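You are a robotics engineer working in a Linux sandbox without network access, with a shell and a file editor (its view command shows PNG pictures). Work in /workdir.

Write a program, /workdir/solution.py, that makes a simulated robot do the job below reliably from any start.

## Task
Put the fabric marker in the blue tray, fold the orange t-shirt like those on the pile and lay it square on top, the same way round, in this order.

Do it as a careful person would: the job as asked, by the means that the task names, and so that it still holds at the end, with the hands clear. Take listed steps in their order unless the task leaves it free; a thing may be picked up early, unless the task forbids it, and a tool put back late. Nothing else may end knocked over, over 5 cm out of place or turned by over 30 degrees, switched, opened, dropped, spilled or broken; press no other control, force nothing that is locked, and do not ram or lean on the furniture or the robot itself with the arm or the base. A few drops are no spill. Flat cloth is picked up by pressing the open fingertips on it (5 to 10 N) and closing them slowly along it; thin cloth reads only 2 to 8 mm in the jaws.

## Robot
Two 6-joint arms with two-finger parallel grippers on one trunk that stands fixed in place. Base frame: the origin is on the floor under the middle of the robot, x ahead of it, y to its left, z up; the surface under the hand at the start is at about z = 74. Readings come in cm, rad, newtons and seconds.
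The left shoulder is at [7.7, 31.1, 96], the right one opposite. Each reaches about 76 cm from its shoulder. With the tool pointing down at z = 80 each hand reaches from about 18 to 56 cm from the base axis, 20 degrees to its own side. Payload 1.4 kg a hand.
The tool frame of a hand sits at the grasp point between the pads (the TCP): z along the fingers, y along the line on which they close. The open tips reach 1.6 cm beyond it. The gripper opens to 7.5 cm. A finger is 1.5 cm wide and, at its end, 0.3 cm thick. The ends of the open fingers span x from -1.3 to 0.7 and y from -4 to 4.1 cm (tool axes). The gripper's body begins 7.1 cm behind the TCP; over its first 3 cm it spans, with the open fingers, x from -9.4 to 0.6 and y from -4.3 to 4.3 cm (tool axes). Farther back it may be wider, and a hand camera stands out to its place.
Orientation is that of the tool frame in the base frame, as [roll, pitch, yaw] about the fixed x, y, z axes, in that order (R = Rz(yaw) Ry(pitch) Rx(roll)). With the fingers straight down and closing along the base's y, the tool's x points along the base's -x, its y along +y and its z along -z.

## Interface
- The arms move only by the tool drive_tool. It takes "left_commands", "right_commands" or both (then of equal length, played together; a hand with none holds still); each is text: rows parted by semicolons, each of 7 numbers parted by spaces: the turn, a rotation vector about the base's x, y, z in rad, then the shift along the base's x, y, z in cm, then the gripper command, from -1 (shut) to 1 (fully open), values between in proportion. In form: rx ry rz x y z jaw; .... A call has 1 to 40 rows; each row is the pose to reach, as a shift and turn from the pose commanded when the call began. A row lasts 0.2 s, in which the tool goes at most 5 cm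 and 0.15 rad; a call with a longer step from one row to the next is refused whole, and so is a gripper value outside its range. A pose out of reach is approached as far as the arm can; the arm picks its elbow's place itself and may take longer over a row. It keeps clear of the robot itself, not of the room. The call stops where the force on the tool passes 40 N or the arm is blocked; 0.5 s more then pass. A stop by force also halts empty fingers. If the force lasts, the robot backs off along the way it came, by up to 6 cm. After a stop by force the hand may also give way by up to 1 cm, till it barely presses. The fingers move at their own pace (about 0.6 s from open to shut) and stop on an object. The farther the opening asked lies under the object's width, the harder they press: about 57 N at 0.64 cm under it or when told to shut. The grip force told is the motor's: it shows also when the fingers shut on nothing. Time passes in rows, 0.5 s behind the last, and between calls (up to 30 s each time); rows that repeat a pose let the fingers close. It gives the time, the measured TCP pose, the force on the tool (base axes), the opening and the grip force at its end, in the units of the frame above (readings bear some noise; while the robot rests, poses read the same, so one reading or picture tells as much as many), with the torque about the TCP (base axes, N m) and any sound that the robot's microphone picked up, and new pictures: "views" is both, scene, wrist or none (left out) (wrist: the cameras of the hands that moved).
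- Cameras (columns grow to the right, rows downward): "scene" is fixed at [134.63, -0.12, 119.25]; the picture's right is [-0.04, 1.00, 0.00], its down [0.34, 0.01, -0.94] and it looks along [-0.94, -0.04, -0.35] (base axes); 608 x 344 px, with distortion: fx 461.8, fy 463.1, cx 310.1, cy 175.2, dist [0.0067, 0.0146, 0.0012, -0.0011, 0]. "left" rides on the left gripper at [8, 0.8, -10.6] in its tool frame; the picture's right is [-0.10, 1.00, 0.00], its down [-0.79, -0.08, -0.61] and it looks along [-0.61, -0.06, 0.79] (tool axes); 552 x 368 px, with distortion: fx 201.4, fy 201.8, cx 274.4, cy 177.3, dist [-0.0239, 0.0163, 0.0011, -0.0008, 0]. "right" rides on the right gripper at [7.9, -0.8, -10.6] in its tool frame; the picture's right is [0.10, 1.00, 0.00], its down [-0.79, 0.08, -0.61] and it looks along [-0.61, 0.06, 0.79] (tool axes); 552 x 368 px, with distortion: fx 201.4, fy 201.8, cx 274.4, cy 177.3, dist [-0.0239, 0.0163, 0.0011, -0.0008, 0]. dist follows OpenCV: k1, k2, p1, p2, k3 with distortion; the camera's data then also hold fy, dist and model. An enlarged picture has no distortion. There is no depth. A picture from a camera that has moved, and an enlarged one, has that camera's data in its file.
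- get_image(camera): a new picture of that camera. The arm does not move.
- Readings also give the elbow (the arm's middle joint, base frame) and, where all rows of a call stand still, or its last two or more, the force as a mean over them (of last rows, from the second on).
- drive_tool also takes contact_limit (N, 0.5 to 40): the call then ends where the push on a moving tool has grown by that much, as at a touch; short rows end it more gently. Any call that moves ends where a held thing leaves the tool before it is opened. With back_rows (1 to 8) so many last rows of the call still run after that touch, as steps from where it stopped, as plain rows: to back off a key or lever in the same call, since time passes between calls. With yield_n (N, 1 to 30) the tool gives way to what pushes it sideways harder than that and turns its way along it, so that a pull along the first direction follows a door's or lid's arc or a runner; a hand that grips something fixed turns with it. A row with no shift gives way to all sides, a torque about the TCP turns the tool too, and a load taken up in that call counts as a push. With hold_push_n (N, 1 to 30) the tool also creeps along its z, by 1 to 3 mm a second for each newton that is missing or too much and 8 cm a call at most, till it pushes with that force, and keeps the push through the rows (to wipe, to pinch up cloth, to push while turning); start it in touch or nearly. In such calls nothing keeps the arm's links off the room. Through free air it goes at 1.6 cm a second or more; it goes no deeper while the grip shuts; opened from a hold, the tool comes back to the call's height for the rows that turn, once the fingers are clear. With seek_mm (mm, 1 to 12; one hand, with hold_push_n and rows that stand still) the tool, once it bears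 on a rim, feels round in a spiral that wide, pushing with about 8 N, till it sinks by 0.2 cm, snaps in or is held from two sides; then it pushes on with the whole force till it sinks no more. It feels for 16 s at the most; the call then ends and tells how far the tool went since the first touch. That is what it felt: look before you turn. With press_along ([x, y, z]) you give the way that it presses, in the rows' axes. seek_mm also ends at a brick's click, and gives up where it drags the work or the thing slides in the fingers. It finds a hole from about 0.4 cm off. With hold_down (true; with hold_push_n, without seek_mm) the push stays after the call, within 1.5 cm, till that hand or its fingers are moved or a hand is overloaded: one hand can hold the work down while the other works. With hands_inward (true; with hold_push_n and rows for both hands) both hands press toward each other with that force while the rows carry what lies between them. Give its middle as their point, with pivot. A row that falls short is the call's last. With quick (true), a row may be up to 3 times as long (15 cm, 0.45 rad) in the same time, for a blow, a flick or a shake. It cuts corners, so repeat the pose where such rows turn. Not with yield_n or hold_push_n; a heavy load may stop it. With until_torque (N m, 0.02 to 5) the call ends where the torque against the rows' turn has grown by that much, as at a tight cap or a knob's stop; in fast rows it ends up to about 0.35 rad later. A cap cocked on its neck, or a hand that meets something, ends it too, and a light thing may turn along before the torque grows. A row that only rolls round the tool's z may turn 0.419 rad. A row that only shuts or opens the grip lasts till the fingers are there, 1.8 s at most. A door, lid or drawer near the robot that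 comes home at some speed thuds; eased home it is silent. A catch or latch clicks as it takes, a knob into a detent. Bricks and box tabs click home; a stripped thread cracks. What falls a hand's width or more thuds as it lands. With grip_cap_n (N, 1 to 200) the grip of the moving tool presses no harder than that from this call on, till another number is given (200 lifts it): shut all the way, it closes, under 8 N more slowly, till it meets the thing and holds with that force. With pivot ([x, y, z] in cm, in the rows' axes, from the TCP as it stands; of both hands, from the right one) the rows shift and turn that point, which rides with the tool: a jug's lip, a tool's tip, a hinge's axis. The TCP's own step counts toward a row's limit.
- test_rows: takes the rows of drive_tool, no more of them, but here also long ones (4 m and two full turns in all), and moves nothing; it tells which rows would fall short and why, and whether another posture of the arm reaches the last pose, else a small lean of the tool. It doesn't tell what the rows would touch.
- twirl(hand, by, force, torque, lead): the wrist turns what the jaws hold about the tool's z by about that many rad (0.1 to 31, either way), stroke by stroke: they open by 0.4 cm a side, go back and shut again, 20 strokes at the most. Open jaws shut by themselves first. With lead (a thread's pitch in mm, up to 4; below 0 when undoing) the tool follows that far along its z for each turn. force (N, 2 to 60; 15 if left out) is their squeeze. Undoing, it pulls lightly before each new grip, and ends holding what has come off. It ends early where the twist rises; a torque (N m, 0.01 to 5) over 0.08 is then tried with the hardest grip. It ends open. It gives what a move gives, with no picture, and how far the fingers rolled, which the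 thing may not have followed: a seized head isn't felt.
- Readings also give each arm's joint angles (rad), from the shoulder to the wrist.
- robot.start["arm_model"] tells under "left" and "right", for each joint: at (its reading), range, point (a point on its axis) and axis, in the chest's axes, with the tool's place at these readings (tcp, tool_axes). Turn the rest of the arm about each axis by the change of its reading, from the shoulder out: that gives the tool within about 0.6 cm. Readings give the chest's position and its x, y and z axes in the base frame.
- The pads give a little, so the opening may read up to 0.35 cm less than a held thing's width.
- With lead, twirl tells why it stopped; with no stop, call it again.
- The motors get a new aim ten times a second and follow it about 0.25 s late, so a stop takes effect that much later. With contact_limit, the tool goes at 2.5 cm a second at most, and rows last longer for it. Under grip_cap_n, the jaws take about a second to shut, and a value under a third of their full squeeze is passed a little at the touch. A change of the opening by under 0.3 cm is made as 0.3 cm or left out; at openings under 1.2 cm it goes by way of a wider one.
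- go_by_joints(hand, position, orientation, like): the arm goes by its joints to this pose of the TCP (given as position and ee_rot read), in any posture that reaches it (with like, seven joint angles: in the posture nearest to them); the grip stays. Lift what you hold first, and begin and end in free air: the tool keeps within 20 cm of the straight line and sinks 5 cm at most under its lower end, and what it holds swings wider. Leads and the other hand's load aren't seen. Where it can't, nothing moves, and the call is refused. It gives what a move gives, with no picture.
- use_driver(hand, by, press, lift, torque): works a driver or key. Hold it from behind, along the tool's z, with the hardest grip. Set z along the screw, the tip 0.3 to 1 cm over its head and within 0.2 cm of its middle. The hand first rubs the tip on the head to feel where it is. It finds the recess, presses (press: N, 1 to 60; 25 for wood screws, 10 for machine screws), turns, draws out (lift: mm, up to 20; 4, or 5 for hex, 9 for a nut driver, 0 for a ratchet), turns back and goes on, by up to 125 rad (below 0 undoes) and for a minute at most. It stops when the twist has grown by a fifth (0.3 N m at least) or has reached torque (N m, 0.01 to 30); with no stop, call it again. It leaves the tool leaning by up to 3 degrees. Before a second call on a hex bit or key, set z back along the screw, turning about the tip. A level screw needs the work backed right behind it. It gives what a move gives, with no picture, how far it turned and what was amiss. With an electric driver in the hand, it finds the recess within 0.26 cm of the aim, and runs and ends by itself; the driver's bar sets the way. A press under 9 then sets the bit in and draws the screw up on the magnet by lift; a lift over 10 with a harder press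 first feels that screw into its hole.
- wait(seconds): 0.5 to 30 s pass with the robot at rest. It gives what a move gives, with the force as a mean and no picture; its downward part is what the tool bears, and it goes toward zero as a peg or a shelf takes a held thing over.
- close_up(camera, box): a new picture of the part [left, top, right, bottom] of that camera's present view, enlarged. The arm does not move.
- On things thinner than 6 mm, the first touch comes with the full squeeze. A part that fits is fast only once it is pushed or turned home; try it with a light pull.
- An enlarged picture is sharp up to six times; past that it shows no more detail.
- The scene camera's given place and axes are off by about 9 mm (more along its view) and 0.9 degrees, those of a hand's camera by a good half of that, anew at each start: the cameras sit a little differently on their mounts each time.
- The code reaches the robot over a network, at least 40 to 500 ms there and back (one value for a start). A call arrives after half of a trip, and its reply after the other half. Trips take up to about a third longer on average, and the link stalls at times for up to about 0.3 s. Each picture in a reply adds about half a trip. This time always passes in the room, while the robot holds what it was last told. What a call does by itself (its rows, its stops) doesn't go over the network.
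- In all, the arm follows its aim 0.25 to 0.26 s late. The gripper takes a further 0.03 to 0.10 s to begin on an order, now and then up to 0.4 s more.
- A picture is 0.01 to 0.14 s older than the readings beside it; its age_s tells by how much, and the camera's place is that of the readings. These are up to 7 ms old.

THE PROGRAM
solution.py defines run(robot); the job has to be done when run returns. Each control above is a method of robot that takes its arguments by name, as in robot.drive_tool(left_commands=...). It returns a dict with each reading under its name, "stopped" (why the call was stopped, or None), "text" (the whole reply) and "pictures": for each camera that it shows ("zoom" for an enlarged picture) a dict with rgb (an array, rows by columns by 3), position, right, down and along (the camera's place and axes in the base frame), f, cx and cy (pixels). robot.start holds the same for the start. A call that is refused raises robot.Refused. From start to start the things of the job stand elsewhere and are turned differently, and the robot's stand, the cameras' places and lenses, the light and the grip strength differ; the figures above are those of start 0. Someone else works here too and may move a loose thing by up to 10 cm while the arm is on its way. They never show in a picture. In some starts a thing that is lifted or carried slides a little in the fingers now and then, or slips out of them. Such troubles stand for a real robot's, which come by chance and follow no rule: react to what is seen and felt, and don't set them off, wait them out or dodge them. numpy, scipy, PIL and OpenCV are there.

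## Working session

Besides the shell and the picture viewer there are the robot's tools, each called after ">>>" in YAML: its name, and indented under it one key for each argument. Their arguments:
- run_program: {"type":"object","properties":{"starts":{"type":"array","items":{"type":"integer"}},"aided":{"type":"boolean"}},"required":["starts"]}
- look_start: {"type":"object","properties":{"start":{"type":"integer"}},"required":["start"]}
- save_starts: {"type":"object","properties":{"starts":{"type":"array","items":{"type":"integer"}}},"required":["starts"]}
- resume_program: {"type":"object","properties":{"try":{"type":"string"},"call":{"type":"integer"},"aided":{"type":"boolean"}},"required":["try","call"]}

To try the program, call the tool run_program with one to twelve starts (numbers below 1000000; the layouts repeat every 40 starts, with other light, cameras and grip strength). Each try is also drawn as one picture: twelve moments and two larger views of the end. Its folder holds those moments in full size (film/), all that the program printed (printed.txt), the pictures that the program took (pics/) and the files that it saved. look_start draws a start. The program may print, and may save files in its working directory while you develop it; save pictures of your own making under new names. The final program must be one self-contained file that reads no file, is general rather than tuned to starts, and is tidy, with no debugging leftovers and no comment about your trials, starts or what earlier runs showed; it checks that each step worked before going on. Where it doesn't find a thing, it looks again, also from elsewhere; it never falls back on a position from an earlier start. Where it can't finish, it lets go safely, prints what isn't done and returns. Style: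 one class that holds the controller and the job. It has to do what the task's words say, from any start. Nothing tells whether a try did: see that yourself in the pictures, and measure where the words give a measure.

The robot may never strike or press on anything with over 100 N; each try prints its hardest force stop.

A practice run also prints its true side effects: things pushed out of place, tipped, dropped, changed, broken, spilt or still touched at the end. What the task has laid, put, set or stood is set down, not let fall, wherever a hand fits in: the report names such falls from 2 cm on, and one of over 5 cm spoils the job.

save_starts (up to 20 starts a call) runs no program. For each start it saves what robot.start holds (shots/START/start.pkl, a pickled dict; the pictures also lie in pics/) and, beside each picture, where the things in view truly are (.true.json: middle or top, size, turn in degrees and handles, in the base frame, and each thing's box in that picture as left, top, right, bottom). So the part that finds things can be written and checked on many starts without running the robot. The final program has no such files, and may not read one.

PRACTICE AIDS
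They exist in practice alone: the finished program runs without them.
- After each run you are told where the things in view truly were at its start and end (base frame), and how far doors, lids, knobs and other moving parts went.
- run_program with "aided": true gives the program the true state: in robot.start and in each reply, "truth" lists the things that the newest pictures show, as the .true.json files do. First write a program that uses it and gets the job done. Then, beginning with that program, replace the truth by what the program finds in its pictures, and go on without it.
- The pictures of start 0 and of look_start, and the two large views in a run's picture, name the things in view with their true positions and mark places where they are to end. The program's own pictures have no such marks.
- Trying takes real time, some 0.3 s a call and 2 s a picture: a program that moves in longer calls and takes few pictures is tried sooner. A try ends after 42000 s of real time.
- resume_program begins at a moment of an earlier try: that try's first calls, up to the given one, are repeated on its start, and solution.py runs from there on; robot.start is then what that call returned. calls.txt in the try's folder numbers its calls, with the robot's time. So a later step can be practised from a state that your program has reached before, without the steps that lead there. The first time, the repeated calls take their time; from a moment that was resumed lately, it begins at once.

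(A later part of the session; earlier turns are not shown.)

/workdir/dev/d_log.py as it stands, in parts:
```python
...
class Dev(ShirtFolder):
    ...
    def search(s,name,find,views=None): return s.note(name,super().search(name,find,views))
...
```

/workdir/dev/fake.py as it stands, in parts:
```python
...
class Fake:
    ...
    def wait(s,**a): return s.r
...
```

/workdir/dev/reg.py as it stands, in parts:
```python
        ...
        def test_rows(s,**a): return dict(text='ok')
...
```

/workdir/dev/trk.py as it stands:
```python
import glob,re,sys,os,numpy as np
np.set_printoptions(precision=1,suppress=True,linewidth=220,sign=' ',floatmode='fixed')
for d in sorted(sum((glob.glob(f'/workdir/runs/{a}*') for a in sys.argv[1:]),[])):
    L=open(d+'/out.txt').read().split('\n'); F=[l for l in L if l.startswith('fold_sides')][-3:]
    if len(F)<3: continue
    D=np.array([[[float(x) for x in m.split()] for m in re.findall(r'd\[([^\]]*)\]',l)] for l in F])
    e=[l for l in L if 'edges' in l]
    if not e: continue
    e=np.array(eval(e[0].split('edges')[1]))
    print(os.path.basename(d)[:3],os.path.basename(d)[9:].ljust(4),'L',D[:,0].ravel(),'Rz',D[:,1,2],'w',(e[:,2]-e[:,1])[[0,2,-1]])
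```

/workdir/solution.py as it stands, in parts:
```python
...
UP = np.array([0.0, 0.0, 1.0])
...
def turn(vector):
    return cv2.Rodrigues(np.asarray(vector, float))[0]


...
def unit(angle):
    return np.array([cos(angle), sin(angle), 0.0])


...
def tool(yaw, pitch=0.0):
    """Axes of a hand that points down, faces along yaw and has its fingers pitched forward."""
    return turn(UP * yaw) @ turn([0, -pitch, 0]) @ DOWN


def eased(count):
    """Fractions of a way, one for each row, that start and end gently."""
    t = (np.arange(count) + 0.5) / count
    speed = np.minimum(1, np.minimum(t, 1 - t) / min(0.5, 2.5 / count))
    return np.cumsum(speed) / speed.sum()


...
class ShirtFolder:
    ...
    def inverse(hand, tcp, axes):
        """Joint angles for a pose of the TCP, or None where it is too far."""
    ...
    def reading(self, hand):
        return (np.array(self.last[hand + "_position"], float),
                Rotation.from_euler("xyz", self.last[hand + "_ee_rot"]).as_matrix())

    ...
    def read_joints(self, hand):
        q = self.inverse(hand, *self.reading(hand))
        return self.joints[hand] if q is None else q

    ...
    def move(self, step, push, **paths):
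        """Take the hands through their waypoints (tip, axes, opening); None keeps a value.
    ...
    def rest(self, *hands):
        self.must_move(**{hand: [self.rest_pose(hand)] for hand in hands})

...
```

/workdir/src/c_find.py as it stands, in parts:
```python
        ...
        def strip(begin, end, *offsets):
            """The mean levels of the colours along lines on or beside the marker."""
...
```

```bash
cd /workdir; cat src/b_see.py
```

```text
    # ---------------------------------------------------------------- pictures

    @staticmethod
    def new_view(picture, camera):
        u, _, vt = np.linalg.svd(np.array([picture["right"], picture["down"], picture["along"]], float).T)
        lens = np.array([[picture["f"], 0, picture["cx"]], [0, picture.get("fy", picture["f"]), picture["cy"]],
                         [0, 0, 1]], float)
        return {"camera": camera, "rgb": np.ascontiguousarray(picture["rgb"]), "lens": lens,
                "dist": np.array(picture.get("dist", [0] * 5), float),
                "place": np.array(picture["position"], float), "axes": u @ vt}

    @staticmethod
    def project(view, points):
        """Pixels of points; far outside the picture for those behind or beside the camera."""
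        local = (points - view["place"]) @ view["axes"]
        depth = np.maximum(local[..., 2], 1e-3)
        x, y = np.clip(local[..., 0] / depth, -3, 3), np.clip(local[..., 1] / depth, -3, 3)
        k1, k2, p1, p2, k3 = view["dist"]
        r = x * x + y * y
        gain = 1 + r * (k1 + r * (k2 + r * k3))
        gain = np.where(r < 3.5, gain, 1)
        u = x * gain + 2 * p1 * x * y + p2 * (r + 2 * x * x)
        v = y * gain + 2 * p2 * x * y + p1 * (r + 2 * y * y)
        (fx, _, cx), (_, fy, cy) = view["lens"][:2]
        return np.stack([np.where(local[..., 2] > 0, fx * u + cx, -99), fy * v + cy], -1)

    @staticmethod
    def rays(view, pixels):
        flat = cv2.undistortPoints(np.array(pixels, float).reshape(-1, 1, 2), view["lens"], view["dist"])
        return np.c_[flat.reshape(-1, 2), np.ones(len(flat))]

    @staticmethod
    def grid(box, height, scale):
        """Points of a level rectangle; rows run along x and columns along y."""
        x, y = np.meshgrid(np.arange(box[0], box[1], 1 / scale), np.arange(box[2], box[3], 1 / scale), indexing="ij")
        return np.stack([x, y, np.full_like(x, height)], -1)

    def sample(self, view, points):
        """The view's colours at a grid of points, and which of them it shows."""
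        pixels = self.project(view, points).astype(np.float32)
        free = np.ones(view["rgb"].shape[:2], np.uint8)
        if view["camera"] in self.finger_mask:
            free[self.finger_mask[view["camera"]]] = 0
        free[[0, 1, -2, -1]] = free[:, [0, 1, -2, -1]] = 0
        return (cv2.remap(view["rgb"], pixels, None, cv2.INTER_LINEAR).astype(np.float32),
                cv2.remap(free, pixels, None, cv2.INTER_NEAREST) > 0)

    def find_table_colour(self, views):
        """The colour that the bare table has in a camera; it is the palest thing in its views."""
        samples = (self.sample(view, self.grid(BENCH, TABLE, 1.0)) for view in views)
        colours = np.concatenate([colours[shown] for colours, shown in samples]) + 1
        palest = colours[colours.min(axis=1) >= np.percentile(colours.min(axis=1), 80)]
        self.table_colour[views[0]["camera"]] = np.median(colours[is_bare(colours / np.median(palest, axis=0))], axis=0)

    def find_specks(self, view):
        """Note the marks of the bare table top, described as seen from straight above."""
        scale = 7.0
        colours, shown = self.sample(view, self.grid(BENCH, TABLE, scale))
        level = np.log(cv2.cvtColor(colours, cv2.COLOR_RGB2GRAY) + 8)
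        detail = np.clip(128 + 250 * (level - cv2.blur(cv2.blur(level, (29, 29)), (29, 29))), 0, 255).astype(np.uint8)
        bare = shown & is_bare(cv2.blur(colours, (5, 5)) / self.table_colour[view["camera"]])
        points = self.sift.detect(detail, cv2.erode(bare.astype(np.uint8), np.ones((7, 7))))
        points = list({(round(p.pt[0]), round(p.pt[1]), round(p.size)): p for p in points if p.size > 2.6}.values())
        for point in points:
            point.angle = 0
        view["specks"] = None
        if len(points) >= 12:
            points, marks = self.sift.compute(detail, points)
            xy = np.array([p.pt[::-1] for p in points]) / scale + [BENCH[0], BENCH[2]]
            view["specks"] = {"xy": xy, "marks": marks / (np.linalg.norm(marks, axis=1, keepdims=True) + 1e-6),
                              "rays": self.rays(view, self.project(view, np.c_[xy, np.full(len(xy), TABLE)]))}

    @staticmethod
    def common_specks(a, b, within):
        """Indices of the specks that two views share."""
        a, b = a["specks"], b["specks"]
        if a is None or b is None:
            return [], []
        unlike = 2 - 2 * a["marks"] @ b["marks"].T
        for axis in (0, 1):
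            unlike[abs(a["xy"][:, None, axis] - b["xy"][:, axis]) > within] = 4
        best, each = unlike.argmin(axis=1), np.arange(len(unlike))
        first, second = np.partition(unlike, 1, axis=1)[:, :2].T
        sure = (unlike.argmin(axis=0)[best] == each) & (first < 0.7 * second) & (first < 0.35)
        i, j = each[sure], best[sure]
        if len(i) < 10:
            return [], []
        fits = cv2.findHomography(a["xy"][i], b["xy"][j], cv2.RANSAC, 0.3)[1]
        if fits is None or fits.sum() < 10:
            return [], []
        return i[fits[:, 0] > 0], j[fits[:, 0] > 0]

    @staticmethod
    def on_table(place, directions):
        return place + directions * ((TABLE - place[..., 2]) / directions[..., 2])[..., None]

    @staticmethod
    def fit(misses, count, rounds):
        """Robust least squares on pixel misses, for unknowns with a prior spread of one.
        Gives the unknowns, what the pixels alone know of them, and the misses' sizes."""
        x = np.zeros(count)
        for _ in range(rounds):
            miss = misses(x)
            size = np.linalg.norm(miss, axis=1)
            weight = 0.7 / np.sqrt(1 + (size / max(1.5 * np.median(size), 0.5)) ** 2)[:, None]
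            slope = np.stack([((misses(x + step) - miss) * weight).ravel() for step in np.eye(count) * 1e-3], 1) / 1e-3
            known = slope.T @ slope
            x = x - np.linalg.solve(known + np.eye(count), slope.T @ (miss * weight).ravel() + x)
        return x, known, np.linalg.norm(misses(x), axis=1)

    # ---------------------------------------------------------------- calibration

    def hand_view(self, hand):
        view = self.new_view(self.robot.get_image(camera=hand)["pictures"][hand], hand)
        tcp, axes = self.reading(hand)
        view.update(tcp=tcp, tool=axes, terms=self.error_terms(hand, self.read_joints(hand)),
                    mount=(axes.T @ (view["place"] - tcp), axes.T @ view["axes"]))
        return view

    def camera_pose(self, view, error):
        """Where a hand's camera is when the TCP is off its reading by this shift and turn."""
        axes = turn(error[3:]) @ view["tool"]
        return (view["tcp"] + error[:3] + axes @ (view["mount"][0] + self.mount_shift[view["camera"]]),
                axes @ view["mount"][1])

    def scene_view(self, box=BENCH, heights=(TABLE, TABLE + 8)):
        """An enlarged scene picture of a part of the bench."""
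        whole = self.new_view(self.robot.start["pictures"]["scene"], "scene")
        if self.scene_pose:
            whole["place"], whole["axes"] = self.scene_pose
        corners = self.project(whole, np.array([[x, y, z] for x in box[:2] for y in box[2:] for z in heights], float))
        size = whole["rgb"].shape[1::-1]
        low, high = np.clip(corners.min(axis=0), 0, np.subtract(size, 20)), np.clip(corners.max(axis=0), 20, size)
        reply = self.robot.close_up(camera="scene", box=[int(v) for v in (*low, *high)])
        view = self.new_view(reply["pictures"]["zoom"], "scene")
        view["place"], view["axes"] = whole["place"], whole["axes"]
        return view

    def find_fingers(self, hand, views):
        """Mask the open fingers in a hand's camera, and place the camera by their tips."""
        view = views[0]
        light = np.max([cv2.GaussianBlur(v["rgb"].max(axis=2).astype(np.float32), (0, 0), 0.7)
                        / np.percentile(v["rgb"].max(axis=2), 75) for v in views], axis=0)
        dark = cv2.morphologyEx((light < 0.62).astype(np.uint8), cv2.MORPH_OPEN, np.ones((2, 2)))
        tips = np.array([[0.3, -3.95, TCP_TO_TIP], [0.3, 3.95, TCP_TO_TIP]])
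        expected = self.project(view, view["tcp"] + tips @ view["tool"].T)
        middle, level = expected.mean(axis=0).astype(int)
        dark[:level - 50] = 0
        dark[level + 125:, middle - 110:middle + 110] = 1
        parts = cv2.connectedComponents(dark)[1]
        gripper = np.logical_or.accumulate(parts == parts[-1, middle], axis=0)
        self.finger_mask[hand] = cv2.dilate(gripper.astype(np.uint8), np.ones((9, 9))) > 0
        tops, seen = (~gripper).sum(axis=0), []
        for u in expected[:, 0].astype(int):
            columns = np.arange(u - 40, u + 41)
            seen.append([columns[tops[columns] <= tops[columns].min() + 2].mean(), tops[columns].min()])
        offsets = seen - expected
        if abs(offsets).max() < 38 and (abs(offsets[0] - offsets[1]) < (36, 12)).all():
            rays = self.rays(view, seen)

            def misses(x):
                local = (tips - view["mount"][0] - 1.2 * x) @ view["mount"][1]
                return (local[:, :2] / local[:, 2:] - rays[:, :2]) * view["lens"][0, 0]
            self.mount_shift[hand] = 1.2 * self.fit(misses, 3, 3)[0]

    def adjust(self, views, misses, rounds):
        """Place views, the hands' first, as the arms' errors and the scene camera's allow,
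        so that their misses in pixels are least. Gives the misses' sizes."""
        common = 6 + 2 * len(ERROR_MEAN)

        def placed(x):
            for k, view in enumerate(views):
                if view["camera"] in HANDS:
                    arm_error = ERROR_MEAN + x[6:common].reshape(2, -1)[HANDS.index(view["camera"])]
                    error = view["terms"] @ arm_error + x[common:].reshape(-1, 6)[k] * POSE_NOISE
                    place, axes = self.camera_pose(view, error)
                    yield {**view, "place": place, "axes": axes, "error": error}
                else:
                    yield {**view, "place": view["place"] + 0.8 * x[:3], "axes": turn(0.01 * x[3:6]) @ view["axes"]}

        count = common + 6 * sum(view["camera"] in HANDS for view in views)
        x, _, sizes = self.fit(lambda x: misses(list(placed(x))), count, rounds)
        for view, new in zip(views, list(placed(x))):
            view.update(new)
        return sizes

    def accept(self, view, doubt):
        """Take a placed view as a measure of its arm's errors, or of the scene camera's place."""
        hand = view["camera"]
        if hand in HANDS:
            self.note_sighting(view, view["error"], np.diag((doubt * POSE_NOISE) ** 2))
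            self.goal[hand] = (*self.true_pose(hand), self.goal[hand][2])
        else:
            self.scene_pose = view["place"], view["axes"]

    def make_map(self, views):
        """Adjust all cameras and both arms' errors until the views agree on the table's specks."""
        for view in views:
            self.find_specks(view)
        links = []
        for a in range(len(views)):
            for b in range(a):
                shared = list(zip(*self.common_specks(views[a], views[b], 9.0)))
                links += [(a, b, views[a]["specks"]["rays"][i], views[b]["specks"]["rays"][j])
                          for i, j in shared[::len(shared) // 40 + 1]]
        if len(links) < 100:
            return False
        first, second, first_rays, second_rays = (np.array(column) for column in zip(*links))
        source, target = np.r_[first, second], np.r_[second, first]
        source_rays, target_rays = np.r_[first_rays, second_rays], np.r_[second_rays, first_rays]
        focal = np.array([min(view["lens"][0, 0], 700) for view in views])
        reach = [np.linalg.norm(self.on_table(views[k]["place"], views[k]["axes"] @ ray) - views[k]["place"]) ** 2
                 / (views[k]["place"][2] - TABLE) / focal[k] for k, ray in zip(source, source_rays)]
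        sharper = np.array(reach) <= np.roll(reach, len(links))
        source, target, source_rays, target_rays = (a[sharper] for a in (source, target, source_rays, target_rays))

        def misses(placed):
            places, axes = (np.array([view[key] for view in placed]) for key in ("place", "axes"))
            points = self.on_table(places[source], np.einsum("nij,nj->ni", axes[source], source_rays))
            local = np.einsum("nij,ni->nj", axes[target], points - places[target])
            return (local[:, :2] / local[:, 2:] - target_rays[:, :2]) * focal[target, None]

        sizes = self.adjust(views, misses, 7)
        if np.median(sizes) > 1.2:
            return False
        for k, view in enumerate(views):
            if ((source == k) | (target == k))[sizes < 1.5].sum() >= 25:
                self.find_specks(view)
                self.map_views.append(view)
                self.accept(view, 0.0)
        return True

    def edge_distances(self, view):
        """How far each pixel lies outside orange cloth; less than zero inside it."""
        cloth = ndimage.binary_fill_holes(is_orange((view["rgb"] + 1.0) / self.table_colour[view["camera"]]))
        cloth = ndimage.binary_opening(cloth, np.ones((3, 3)))
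        free = np.pad(~self.finger_mask.get(view["camera"], cloth & False), 1)
        free = ndimage.binary_erosion(free, iterations=3)[1:-1, 1:-1]
        inner, outer = cloth & ~ndimage.binary_erosion(cloth), ~cloth & ndimage.binary_dilation(cloth)
        return np.where(cloth, 0.5 - ndimage.distance_transform_edt(~(outer & free)),
                        ndimage.distance_transform_edt(~(inner & free)) - 0.5)

    def align_by_shirt(self, views):
        """Calibrate a camera that is too glaring to show specks by the flat shirt's outline."""
        points = self.shirt["points"]
        cells = np.round((points[:, :2] - points[:, :2].min(axis=0)) * CELLS).astype(int) + 1
        mask = np.zeros(cells.max(axis=0) + 2, bool)
        mask[tuple(cells.T)] = True
        outline = points[~ndimage.binary_erosion(mask)[tuple(cells.T)]][::5]
        distances = [self.edge_distances(view) for view in views]
        for rounds in (8, 6):
            shown = [outline[self.sample(view, outline[None])[1][0]] for view in views]

            def misses(placed):
                return 0.5 * np.concatenate([
                    ndimage.map_coordinates(distance, self.project(view, seen).T[::-1], order=1, mode="nearest")
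                    for view, seen, distance in zip(placed, shown, distances)])[:, None]
            sizes = self.adjust(views, misses, rounds)
        if np.median(sizes) > 1.0:
            raise Failed(f"the {views[0]['camera']} camera shows too little of the table")
        for view in views:
            self.accept(view, 1.0)

    def note_sighting(self, view, error, doubt):
        """Refit an arm's errors with one more measurement of them."""
        hand = view["camera"]
        weight = np.linalg.inv(doubt + np.diag(POSE_NOISE ** 2))
        self.sightings[hand].append((view["terms"].T @ weight @ view["terms"], view["terms"].T @ weight @ error))
        known, pull = (sum(column) for column in zip(*self.sightings[hand]))
        self.arm_error[hand] = np.linalg.solve(known + np.eye(len(pull)), pull + ERROR_MEAN)

    def sight(self, view):
        """Place a hand's view on the map. Gives the arm's error there and the doubt in it, or None."""
        expected = view["terms"] @ self.arm_error[view["camera"]]
        view["place"], view["axes"] = self.camera_pose(view, expected)
        self.find_specks(view)
        points, rays = [], []
        for other in self.map_views:
            i, j = self.common_specks(view, other, 6.0)
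            if len(i):
                points += list(self.on_table(other["place"], other["specks"]["rays"][j] @ other["axes"].T))
                rays += list(view["specks"]["rays"][i])
        if len(points) < 20:
            return None
        points, rays, spread = np.array(points), np.array(rays), np.array([0.5] * 3 + [0.02] * 3)

        def misses(x):
            place, axes = self.camera_pose(view, expected + x * spread)
            local = (points - place) @ axes
            return (local[:, :2] / local[:, 2:] - rays[:, :2]) * view["lens"][0, 0] * 0.5
        x, known, sizes = self.fit(misses, 6, 4)
        if np.median(sizes) > 1.0:
            return None
        view["place"], view["axes"] = self.camera_pose(view, expected + x * spread)
        view["surprise"] = np.linalg.norm((x * spread)[:3])
        return expected + x * spread, np.linalg.inv(known + 0.01 * np.eye(6)) * np.outer(spread, spread)

    def look(self, hand):
        """A picture from a hand, placed on the map; it also refines the arm's errors. An arm that
        is seen far off may still be swaying, and is given time."""
        view = self.hand_view(hand)
        sighting = self.sight(view)
        if sighting and view["surprise"] > 0.9:
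            self.last = self.robot.wait(seconds=1.0)
            view = self.hand_view(hand)
            sighting = self.sight(view)
        if sighting and view["surprise"] < 2.0:
            self.note_sighting(view, *sighting)
        return view

    # Stops of the left and the right hand from which they see the whole bench: x, y, z, yaw, pitch.
    SURVEY = [((33, 38, 98, 0.0, 0.15), (31, -27, 100, 1.4, -0.15)),
              ((46, 32, 96, -1.3, 0.0), (49, -34, 96, 0.0, 0.2)),
              ((43, 14, 96, -1.1, 0.05), (42, -16, 96, 1.3, 0.05)),
              ((31, 14, 95, 0.6, -0.1), (30, -20, 95, -0.3, -0.1))]

    def rest_pose(self, hand):
        return np.array([27.0, 45.0 * SIDE[hand], 99.0]), tool(0.3 * SIDE[hand]), OPEN

    def rest(self, *hands):
        self.must_move(**{hand: [self.rest_pose(hand)] for hand in hands})

    def tour(self, take_view, shift=(0, 0, 0)):
        """Pictures of the whole bench from both hands, which end at rest."""
        views = []
        for stops in self.SURVEY:
            self.must_move(**{hand: [(np.add(stop[:3], shift), tool(*stop[3:]), OPEN)]
                              for hand, stop in zip(HANDS, stops)})
            views += [take_view(hand) for hand in HANDS]
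        self.rest(*HANDS)
        return views + [take_view(hand) for hand in HANDS]

    def scene_views(self):
        middle = (BENCH[2] + BENCH[3]) / 2
        return [self.scene_view((*BENCH[:2], *span)) for span in ((BENCH[2], middle + 8), (middle - 8, BENCH[3]))]

    def survey(self):
        """Look over the bench with all cameras, calibrate them and the arms on it, and find the shirt."""
        for shift in ((0, 0, 0), (3, 0, -2), (-2, 0, 2)):
            views = self.tour(self.hand_view, shift) + self.scene_views()
            by_camera = {camera: [view for view in views if view["camera"] == camera] for camera in (*HANDS, "scene")}
            for camera, own in by_camera.items():
                if camera in HANDS:
                    self.find_fingers(camera, own)
                self.find_table_colour(own)
            if self.make_map(views):
                break
        else:
            raise Failed("the pictures of the table do not agree")
        self.shirt = self.search("shirt", self.find_shirt, self.map_views)
        for own in by_camera.values():
            loose = [view for view in own if not any(view is other for other in self.map_views)]
            if len(loose) > len(own) / 2:
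                self.align_by_shirt(loose)
        return views
```

```bash
cd /workdir; grep -c "wait" runs/0[23]*/calls.txt | grep -v ":0" | tr '\n' ' '; echo; grep -l "blocked" runs/*/out.txt | tr '\n' ' '; echo; python3 dev/trk.py 02 03 | awk '{print}' | python3 -c "
import sys,re
for l in sys.stdin:
    v=[float(x) for x in re.search(r'L \[([^\]]*)\]',l)[1].split()]
    if max(map(abs,v))>1.25: print(l.strip())"; python3 dev/trk.py 02 03 | wc -l
```

```text
runs/020_start22/calls.txt:1 runs/020_start27/calls.txt:1 runs/020_start28/calls.txt:2 runs/020_start29/calls.txt:1 runs/020_start36/calls.txt:1 runs/021_start0/calls.txt:1 runs/021_start2/calls.txt:1 runs/021_start3/calls.txt:1 runs/021_start34/calls.txt:1 runs/021_start6/calls.txt:1 runs/021_start8/calls.txt:1 runs/022_start10/calls.txt:1 runs/022_start11/calls.txt:1 runs/022_start12/calls.txt:1 runs/022_start13/calls.txt:1 runs/022_start15/calls.txt:1 runs/022_start20/calls.txt:1 runs/022_start9/calls.txt:1 runs/027_start83/calls.txt:1 runs/029_start95/calls.txt:1 runs/037_start106/calls.txt:1 runs/037_start108/calls.txt:1 runs/037_start111/calls.txt:1 runs/037_start113/calls.txt:1 runs/037_start89/calls.txt:1 runs/037_start93/calls.txt:1 runs/037_start95/calls.txt:2 runs/037_start98/calls.txt:1 runs/039_start203/calls.txt:1 
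runs/015_start11/out.txt runs/015_start5/out.txt runs/016_start2/out.txt runs/019_start7/out.txt runs/021_start3/out.txt runs/039_start203/out.txt 
021 3    L [-0.0 -0.7  1.2 -0.1 -0.9  1.1  2.2 -1.5  4.5] Rz [-0.0 -0.3  0.1] w [ 18.3  18.2  17.7]
021 7    L [-0.4 -0.2 -1.1 -0.7 -0.3 -1.4 -0.2 -0.4 -0.2] Rz [-0.1 -0.1 -0.0] w [ 20.1  17.7  17.0]
022 15   L [-0.7 -0.5 -1.4 -0.7 -0.5  0.6 -0.8 -0.5 -0.4] Rz [-0.2 -0.2  0.1] w [ 19.8  18.9  18.2]
022 17   L [ 0.1 -0.4 -0.2 -0.7 -0.1 -1.6 -0.2 -0.3 -0.3] Rz [-0.2 -0.1  0.2] w [ 19.9  17.7  15.9]
022 20   L [-0.4 -0.3 -0.9 -0.6 -0.2 -1.4 -0.2 -0.5 -0.4] Rz [-0.1 -0.3  0.1] w [ 18.5  18.4  16.6]
022 9    L [-0.5 -0.3 -0.6 -0.8 -0.1 -1.7 -0.3 -0.5 -0.3] Rz [-0.3 -0.1  0.2] w [ 19.3  17.8  17.7]
48Traceback (most recent call last):
  File "/workdir/dev/trk.py", line 4, in <module>
    L=open(d+'/out.txt').read().split('\n'); F=[l for l in L if l.startswith('fold_sides')][-3:]
      ~~~~^^^^^^^^^^^^^^
FileNotFoundError: [Errno 2] No such file or directory: '/workdir/runs/027_start80/out.txt'
Traceback (most recent call last):
  File "/workdir/dev/trk.py", line 4, in <module>
    L=open(d+'/out.txt').read().split('\n'); F=[l for l in L if l.startswith('fold_sides')][-3:]
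      ~~~~^^^^^^^^^^^^^^
FileNotFoundError: [Errno 2] No such file or directory: '/workdir/runs/027_start80/out.txt'
```

```bash
cd /workdir; cat dev/st.py; echo ------; cat dev/var.py | head -40; echo ------; head -30 dev/d_tuck.py; echo -----; cat dev/off.py; grep -h "blocked" runs/015_start11/out.txt runs/015_start5/out.txt runs/016_start2/out.txt runs/019_start7/out.txt runs/021_start3/out.txt | cut -c1-300
```

```text
"""st.py run-prefix : the strips from above"""
from hang import *
import glob,os
from off import show
ims=[]
for d in sorted(sum((glob.glob(f'/workdir/runs/{a}*') for a in sys.argv[1:]),[]),key=lambda s:int(s.split('start')[-1])):
    r=os.path.basename(d)
    if not os.path.exists(d+'/state.pkl'): continue
    j=load(r)
    if 'strip' not in j.keep: continue
    s=j.keep['strip']; L=j.keep['looks']; V=j.keep.get('stripviews') or (L[-4:-2] if 'final' in j.keep else L[-2:])
    g=j.grid((-3,48,-14,14),0.3,8.)@S.turn(S.UP*s['angle']).T+s['hem']
    im=np.clip(j.blend(V,g)[0]*140,0,255).astype(np.uint8).copy(); cv2.putText(im,r[9:],(4,16),0,.5,(255,255,0),1); ims.append(im)
show(ims,6)
------
VAR={}
------

def profile(j,views):
    p=j.pile; pts=j.patches(views[:2],around(p['middle'],20),[p['middle'][2]+0.8],is_orange,0.85)[0]; l=(pts-p['middle'])@turn(UP*p['angle'])
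    us=np.arange(-9,11,1.); return us,{s:np.array([(s*l[abs(l[:,0]-u)<.6,1]).max() for u in us]) for s in(1,-1)}
def tuck(j,u,goal,width,z):
    p=j.pile; t,n=unit(p['angle']),unit(p['angle']+pi/2); o=p['middle']+t*u
    A={'left':tool(p['angle']-pi/2,.6),'right':tool(p['angle']+pi/2,.3)}
    def go(step,*pts): j.must_move(step,**{h:[(o+n*SIDE[h]*v+UP*zz,A[h],width) for v,zz in pts] for h in HANDS})
    j.must_move(left=[((35,0,98),tool(-1.,.3),None)],right=[((32,-46,98),tool(.6,.1),None)])
    go(4,(15,12),(13.5,5)); j.settle(*HANDS); go(1.5,(13,z-.3)); j.settle(*HANDS)
    go(.7,(10.6,z-.2),(goal,z),(goal,z)); j.keep.setdefault('mid',[]).append(j.scene_view(around(p['middle'],16),(TABLE,86)))
    go(1.5,(12,z),(14,9)); j.must_move(left=[((30,0,100),tool(-1.,.3),OPEN),j.rest_pose('left')])
def again(j):
    middle, angle = j.pile["middle"], j.pile["angle"]; views=[]
    j.must_move(right=[(np.r_[j.goal['right'][0][:2],98],None,OPEN)])
    for ahead, aside, height, yaw, pitch in ((0, 3, 103, 1.45, -0.22), (-1, 2, 101, -1.3, -0.3)):
        tip = np.r_[middle[:2], height] + unit(angle) * ahead + unit(angle + pi / 2) * aside
        j.must_move(right=[(tip, tool(angle + yaw, pitch), OPEN)]); views.append(j.look("right"))
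    j.must_move(right=[((27, -45, 103), tool(-0.3), OPEN)])
    return views+[j.scene_view(around(middle, 16), (TABLE, middle[2] + 5))]
def run(robot):
    import glob
    tr=[t for t in robot.get_image(camera='scene')['truth'] if t['name']=='orange t-shirt'][0]
    def gap(f):
        k=pickle.load(open(f,'rb'))['keep']
        return abs(np.array([t for t in k['truth final'] if t['name']=='orange t-shirt'][0]['own_corners'])-tr['own_corners']).sum()
    f=min([f'/workdir/runs/029_start{k}/state.pkl' for k in (93,95,98,99)],key=gap)
    j=Dev(robot); j.__dict__.update(pickle.load(open(f,'rb'))); j.out=open('out.txt','w',buffering=1); j.t0=time.time()
    j.map_views=[v for v in j.keep['survey'] if v.get('specks')]; robot.start['pictures']=pickle.load(open('/workdir/shots/%s/start.pkl'%f.split('start')[1].split('/')[0],'rb'))['pictures']
    V=j.keep['final']; j.keep={'rounds':[V]}
-----
"""offline helpers: rebuild a survey from a run's raw.pkl"""
import sys,pickle,cv2,numpy as np,json,glob,types,os
np.set_printoptions(precision=2,suppress=True,linewidth=200)
def module():
    m=types.ModuleType('S'); src=''.join(open(f).read() for f in sorted(glob.glob('/workdir/src/*.py'))); exec(compile(src,'S','exec'),m.__dict__); return m
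S=module()
class R: pass
def truth(k):
    o={}
    for f in glob.glob(f'/workdir/shots/{k%40}/pics/*.true.json'):
        d=json.load(open(f)); d=d if isinstance(d,list) else d.get('things',d)
        for t in d: o.setdefault(t['name'],[]).append(t)
    return o
def survey(k,run='014',fresh=False):
    r=R(); r.start=pickle.load(open(f'/workdir/shots/{k%40}/start.pkl','rb')); j=S.ShirtFolder(r)
    c=f'/tmp/sv_{run}_{k}.pkl'
    if os.path.exists(c) and not fresh:
        d,v=pickle.load(open(c,'rb')); j.__dict__.update(d); return j,v
    v,_,_=pickle.load(open(f'/workdir/runs/{run}_start{k}/raw.pkl','rb'))
    for h in S.HANDS: j.find_fingers(h,[x for x in v if x['camera']==h])
    j.make_map(v); pickle.dump(({a:b for a,b in j.__dict__.items() if a not in('robot','sift')},v),open(c,'wb')); return j,v
KS=[40,43,46,49,52,55,58,61,64,67,70,73]
def show(ims,cols,out='/workdir/pics/a.png'):
    ims=[np.clip(i,0,255).astype(np.uint8) for i in ims]; ims=[np.dstack([i]*3) if i.ndim==2 else i for i in ims]
    h=max(i.shape[0] for i in ims); w=max(i.shape[1] for i in ims)
    ims=[np.pad(i,((0,h-i.shape[0]+2),(0,w-i.shape[1]+2),(0,0))) for i in ims]
    while len(ims)%cols: ims.append(ims[0]*0)
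    cv2.imwrite(out,np.vstack([np.hstack(ims[i:i+cols]) for i in range(0,len(ims),cols)])[:,:,::-1])
fold_sides:964 t=97.7 real=340 | l [58.9 12.2 85.7] d[0. 0. 0.] a0 w7.45 Fz0 | r [23.7 5.6 87.6] d[0. 0. 0.] a0 w7.45 Fz-0 STOP t: 97.7 / left_position: [58.5, 12.05, 86.82] / left_ee_rot: [-3.122, 0.386, -3.086] / left_force: [0.6, -0.2, 0.2] / left_torque: [-0.01, -0.01, 0.03] / left_grip_width: 7
<run_path>.Failed: an arm did not get through (stopped in row 4 (left hand): the arm was blocked (arm near the other arm); the commanded pose is now the measured one)
fold_sides:964 t=89.0 real=317 | l [59.6 11.9 83.5] d[0. 0. 0.] a0 w7.46 Fz1 | r [23.6 7.7 84.7] d[0. 0. 0.] a0 w7.50 Fz-0 STOP t: 89.0 / left_position: [58.85, 11.63, 85.1] / left_ee_rot: [-3.142, 0.41, -3.046] / left_force: [1.3, -0.7, 0.6] / left_torque: [0.02, 0.01, 0.03] / left_grip_width: 7.46
<run_path>.Failed: an arm did not get through (stopped in row 3 (left hand): the arm was blocked (arm near the other arm); the commanded pose is now the measured one)
pinch:958 t=99.2 real=967 | l [58.9 10.6 74.7] d[0. 0. 0.] a0 w4.59 Fz2 | r [19.2 7.1 75.3] d[0. 0. 0.] a0 w4.61 Fz3 STOP stopped in row 1 (left hand): the arm wa..stopped in row 1 (left hand): the arm was blocked (arm near the other arm); the commanded pose is now the measured one[]
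let_go:1003 t=175.1 real=2761 | l [ 19.7 -30.8 82.8] d[0. 0. 0.] a0 w2.20 Fz1 | r [ 18.9 -43.4 82.3] d[0. 0. 0.] a0 w2.21 Fz1 STOP stopped in row 2 (left hand): the arm wa..stopped in row 2 (left hand): the arm was blocked (arm near the robot's body); the commanded pose is now the measured one["left
fold_sides:1102 t=97.9 real=293 | l [59.7 10.5 80. ] d[0. 0. 0.] a0 w3.21 Fz-0 | r [25.9 -3.4 82.9] d[0. 0. 0.] a0 w3.59 Fz1 STOP stopped in row 19 (left hand): the arm w..stopped in row 19 (left hand): the arm was blocked; the commanded pose is now the measured one[]
fold_onto_pile:1194 t=173.4 real=2112 | l [ 43.1 -24.1 96.1] d[0. 0. 0.] a0 w0.35 Fz-1 | r [ 44.2 -37.1 103.1] d[0. 0. 0.] a0 w0.74 Fz-0 STOP stopped in row 19 (left hand): the arm w..stopped in row 19 (left hand): the arm was blocked; the commanded pose is now the measured one[]
```

```bash
cd /workdir; grep -o "^[a-z_]*:[0-9]* t=[0-9.]*\|l \[[^|]*" runs/021_start3/out.txt | paste -sd' ' | sed 's/ \([a-z_]*:[0-9]* t=\)/\n\1/g' | grep " l \[" | cut -c1-150 | tail -24; cat dev/mk.py
```

```text
fold_sides:1102 t=97.9 l [59.7 10.5 80. ] d[0. 0. 0.] a0 w3.21 Fz-0 
fold_sides:1102 t=99.7 l [60.9 10.3 82.2] d[-0.3 0.3 -1.2] a4 w3.21 Fz0 
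fold_sides:1113 t=106.6 l [61.2 10. 76.7] d[-0. 0. 0.3] a4 w3.21 Fz1 
pinch:1065 t=107.6 l [61.2 10. 76.7] d[-0. 0. 0.3] a4 w3.21 Fz1 
press:1060 t=116.8 l [61.3 10.2 74.6] d[0. 0.1 0.6] a4 w0.36 Fz13 
pinch:1072 t=118.5 l [61.4 10.1 75.2] d[0.1 0.1 0.2] a4 w0.36 Fz-1 
fold_sides:1119 t=120.2 l [61.2 10.2 78.7] d[-0.1 0.2 -0.3] a4 w0.36 Fz-1 
fold_sides:1134 t=124.1 l [ 52.7 23.2 109.8] d[-0. -0.7 1.2] a23 w0.35 Fz-4 
fold_sides:1136 t=127.6 l [66. 7. 91.7] d[-0.1 -0.9 1.1] a34 w0.34 Fz-1 
fold_sides:1137 t=132.0 l [55.8 21.2 79.8] d[ 2.2 -1.5 4.5] a7 w0.35 Fz9 
let_go:1088 t=134.0 l [52.7 23.3 84.4] d[-0. -0.5 0.1] a1 w2.54 Fz-1 
look_at_strip:1161 t=138.0 l [31. 15.5 96.8] d[ 0.7 -0.2 0.8] a2 w7.49 Fz-1 
look_at_strip:1164 t=145.2 l [31. 15.5 96.9] d[ 0.7 -0.2 0.9] a2 w7.49 Fz-0 
fold_onto_pile:1184 t=151.4 l [35.5 9.4 83.4] d[ 0.1 -0.1 0.5] a1 w5.10 Fz0 
pinch:1065 t=152.8 l [37.3 8.1 77.6] d[0.4 0. 0.7] a1 w5.10 Fz1 
press:1060 t=163.2 l [36.7 8.3 74.5] d[-0.1 0.2 0. ] a1 w0.36 Fz10 
pinch:1072 t=165.0 l [36.6 8.2 75.4] d[-0.2 0.1 -0.1] a1 w0.36 Fz-1 
fold_onto_pile:1189 t=168.1 l [36.9 8.4 99.3] d[ 0.4 -0. 0.3] a1 w0.36 Fz-1 
fold_onto_pile:1194 t=173.4 l [ 43.1 -24.1 96.1] d[0. 0. 0.] a0 w0.35 Fz-1 
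fold_onto_pile:1194 t=176.3 l [ 44.7 -25.5 105.1] d[ 0.3 -0.7 2.2] a34 w0.35 Fz0 
fold_onto_pile:1205 t=180.4 l [ 24.9 -26.6 87.4] d[ 1. -1.6 3.6] a8 w0.35 Fz0 
fold_onto_pile:1205 t=182.2 l [ 22.6 -25.1 82.8] d[ 0.2 -0.2 0.9] a6 w0.35 Fz2 
let_go:1088 t=184.2 l [ 23.4 -24.2 90.3] d[-0.3 0.8 -0.6] a3 w2.15 Fz-1 
look_at_pile:1212 t=189.6 l [ 27.4 44.6 100.6] d[ 0.4 -0.4 1.6] a9 w7.45 Fz0 
from hang import *
import glob,os
np.set_printoptions(precision=2,suppress=True,linewidth=200)
for d in sorted(glob.glob('/workdir/runs/02[12]*')):
    j=load(os.path.basename(d)); k=j.keep
    if 'final' not in k: continue
    Z=[z for z in k['zooms']]; t=j.find_tray(k['survey'][-2:])
    m=j.locate_marker(k['final'],t,S.around(t['middle'],14))
    T={x['name']:x for x in k['truth final']}; M=T['fabric marker']; Y=T['blue tray']; c=np.array(Y.get('top',Y.get('centre'))); a=np.radians(Y['yaw'])
    dm=np.array(M['centre'])-c
    o='%s tray %.1f %.1f true along %.1f across %.1f turn %.0f z %.1f'%(d[-11:],t['length'],t['width'],dm@S.unit(a),dm@S.unit(a+np.pi/2),np.degrees(S.wrap(np.radians(M['yaw'])-a,np.pi)),M['centre'][2])
    if m:
        a2=a+S.wrap(t['angle']-a,np.pi); e=m['middle']-t['middle']; o+=' | seen %.1f %.1f %.0f'%(e@S.unit(a2),e@S.unit(a2+np.pi/2),np.degrees(S.wrap(m['angle']-a2,np.pi)))
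    print(o,'sights',[('surprise' in v) for v in k['final'][:2]])
```

```bash
cd /workdir; cat > dev/d_sway.py <<'EOF'

np.set_printoptions(precision=1,suppress=True,linewidth=220,sign=' ',floatmode='fixed')
def run(robot):
    j=ShirtFolder(robot); out=open('out.txt','w',buffering=1)
    def log(tag,r=None):
        if r: j.last=r
        q=np.delete(np.array(j.last['left_joint angles']),2); c=j.inverse('left',*j.commanded['left']); m=j.read_joints('left')
        print(tag,'t=%.2f'%j.last['t'],'dq',np.degrees(m-c),'d',j.reading('left')[0]-j.commanded['left'][0],'F',np.array(j.last['left_force']),'q',np.degrees(m).round(0) if tag else '',str(j.last['stopped'] or '')[:70],file=out)
    def watch(tag,n=8):
        log(tag)
        for _ in range(n): log('',robot.wait(seconds=0.5))
    r=robot.test_rows(left_commands='0 0 0 0 0 1 1'); print(list(r.keys()),file=out)
    j.rest('left','right'); watch('rest',1)
    sh=np.array([60.7,9.6,74.4+4])
    j.move(4.0,0.0,left=[(sh+UP*10,tool(0.07,0.47),3.2),(sh+UP*5,None,None)]); watch('hover',10)
    j.move(4.0,0.0,left=[(sh+UP*2,tool(0.07,0.47),3.2)]); watch('low',4)
    P,A,half,spacing=j.FOLD_PLACE+UP*5,j.FOLD_ANGLE,7.5,39.
    def pose(middle,angle,raised=1.0,laid=0.0):
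        along=unit(angle)
        return (middle+along*(spacing+1.7*raised)/2,turn(-along*.3*laid)@tool(angle,.47*(1-raised)+.34*raised),None)
    op=lambda s,h:P+unit(A+pi/2)*s+UP*h
    hang=33.5; knee=np.array([-12.,2*half+.6]); top=np.array([knee[0]+1.15*(hang-knee[1]),hang-3]); end=np.array([half-.7,1.3])
    begin=sh+UP*2-unit(.07)*spacing/2
    for slow in (1.0,1.8):
        j.move(4.4,0.,left=[pose(begin+(op(*top)-begin)*t,A-.63*max(0,1-t)**1.6,t) for t in eased(int(14*slow))]); watch('top%.1f'%slow,3)
        j.move(4.4,0.,left=[pose(op(*(top+(knee-top)*t)),A) for t in eased(int(12*slow))]); watch('knee',5)
        j.move(4.4,0.,left=[pose(op(*(knee+(end-knee)*t+4.25*t*(1-t))),A,1.,t) for t in eased(int(13*slow))]); watch('end',5)
        j.move(2.5,0.0,left=[(sh+UP*2,tool(0.07,0.47),3.2)]); watch('low',4)
    j.move(4.0,0.0,left=[(sh+UP*15,None,None)]); j.rest('left')
EOF
cat src/*.py dev/d_sway.py > solution.py
```

```text
(no output)
```

>>> run_program:
  starts: [203,95,210]

```text
start 203: the program ran to its end; ended at 114 s after 64 calls; force stops 0; side effects: none; picture: runs/040_start203/film.png
truly, at the start (base frame, cm): fabric marker middle [37.6, 32.4, 74.8], turned 11.0 degrees; blue tray top [60.4, -40.7, 74.4], turned -66.0 degrees; orange t-shirt middle [42.8, 1.0, 74.2], its own corners (two of the hem, then the upper outer ends) [[18.5, 16.0, 74.2], [20.9, -17.2, 74.2], [56.0, -23.3, 74.3], [52.5, 27.0, 74.3]], the middle of its top edge [63.1, 2.5, 74.2], 100% lying open; folded orange t-shirt middle [30.8, -32.2, 79.2], turned -92.0 degrees; folded orange t-shirt middle [30.7, -32.3, 77.1], turned -91.0 degrees; folded orange t-shirt middle [31.2, -33.1, 75.0], turned -93.0 degrees
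truly, at the end (base frame, cm): fabric marker middle [37.6, 32.4, 74.8], turned 11.0 degrees; blue tray top [60.4, -40.7, 74.4], turned -66.0 degrees; orange t-shirt middle [42.8, 1.0, 74.2], its own corners (two of the hem, then the upper outer ends) [[18.5, 16.0, 74.2], [20.9, -17.2, 74.2], [56.0, -23.3, 74.3], [52.5, 27.0, 74.3]], the middle of its top edge [63.1, 2.5, 74.2], 100% lying open; folded orange t-shirt middle [30.8, -32.2, 79.2], turned -92.0 degrees; folded orange t-shirt middle [30.7, -32.3, 77.1], turned -91.0 degrees; folded orange t-shirt middle [31.2, -33.1, 75.0], turned -93.0 degrees; blue tray middle [60.4, -40.7, 75.5], turned -66.0 degrees

start 95: the program ran to its end; ended at 121 s after 63 calls; force stops 0; side effects: none; picture: runs/040_start95/film.png
truly, at the start (base frame, cm): fabric marker middle [40.8, 28.8, 74.8], turned 2.0 degrees; blue tray top [59.4, -40.0, 74.4], turned -115.0 degrees; orange t-shirt middle [42.8, 1.0, 74.2], its own corners (two of the hem, then the upper outer ends) [[18.5, 16.0, 74.2], [20.9, -17.2, 74.2], [56.0, -23.3, 74.3], [52.5, 27.0, 74.3]], the middle of its top edge [63.1, 2.5, 74.2], 100% lying open; folded orange t-shirt middle [31.3, -31.3, 79.2], turned -85.0 degrees; folded orange t-shirt middle [31.4, -30.9, 77.1], turned -84.0 degrees; folded orange t-shirt middle [32.1, -31.6, 75.0], turned -86.0 degrees
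truly, at the end (base frame, cm): fabric marker middle [40.8, 28.8, 74.8], turned 2.0 degrees; blue tray top [59.4, -40.0, 74.4], turned -115.0 degrees; orange t-shirt middle [42.8, 1.0, 74.2], its own corners (two of the hem, then the upper outer ends) [[18.5, 16.0, 74.2], [20.9, -17.2, 74.2], [56.0, -23.3, 74.3], [52.5, 27.0, 74.3]], the middle of its top edge [63.1, 2.5, 74.2], 100% lying open; folded orange t-shirt middle [31.3, -31.3, 79.2], turned -85.0 degrees; folded orange t-shirt middle [31.4, -30.9, 77.1], turned -84.0 degrees; folded orange t-shirt middle [32.1, -31.6, 75.0], turned -86.0 degrees; blue tray middle [59.4, -40.0, 75.5], turned -115.0 degrees

start 210: the program ran to its end; ended at 104 s after 63 calls; force stops 0; side effects: none; picture: runs/040_start210/film.png
truly, at the start (base frame, cm): fabric marker middle [48.8, 39.6, 74.8], turned 10.0 degrees; blue tray top [57.0, -36.5, 74.4], turned -124.0 degrees; orange t-shirt middle [42.8, 1.0, 74.2], its own corners (two of the hem, then the upper outer ends) [[18.5, 16.0, 74.2], [20.9, -17.2, 74.2], [56.0, -23.3, 74.3], [52.5, 27.0, 74.3]], the middle of its top edge [63.1, 2.5, 74.2], 100% lying open; folded orange t-shirt middle [30.6, -34.4, 79.2], turned -95.0 degrees; folded orange t-shirt middle [30.5, -34.7, 77.1], turned -94.0 degrees; folded orange t-shirt middle [31.0, -35.5, 75.0], turned -97.0 degrees
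truly, at the end (base frame, cm): fabric marker middle [48.8, 39.6, 74.8], turned 10.0 degrees; blue tray top [57.0, -36.5, 74.4], turned -124.0 degrees; orange t-shirt middle [42.8, 1.0, 74.2], its own corners (two of the hem, then the upper outer ends) [[18.5, 16.0, 74.2], [20.9, -17.2, 74.2], [56.0, -23.3, 74.3], [52.5, 27.0, 74.3]], the middle of its top edge [63.1, 2.5, 74.2], 100% lying open; folded orange t-shirt middle [30.6, -34.4, 79.2], turned -95.0 degrees; folded orange t-shirt middle [30.5, -34.7, 77.1], turned -94.0 degrees; folded orange t-shirt middle [31.0, -35.5, 75.0], turned -97.0 degrees; blue tray middle [57.0, -36.5, 75.5], turned -124.0 degrees
```

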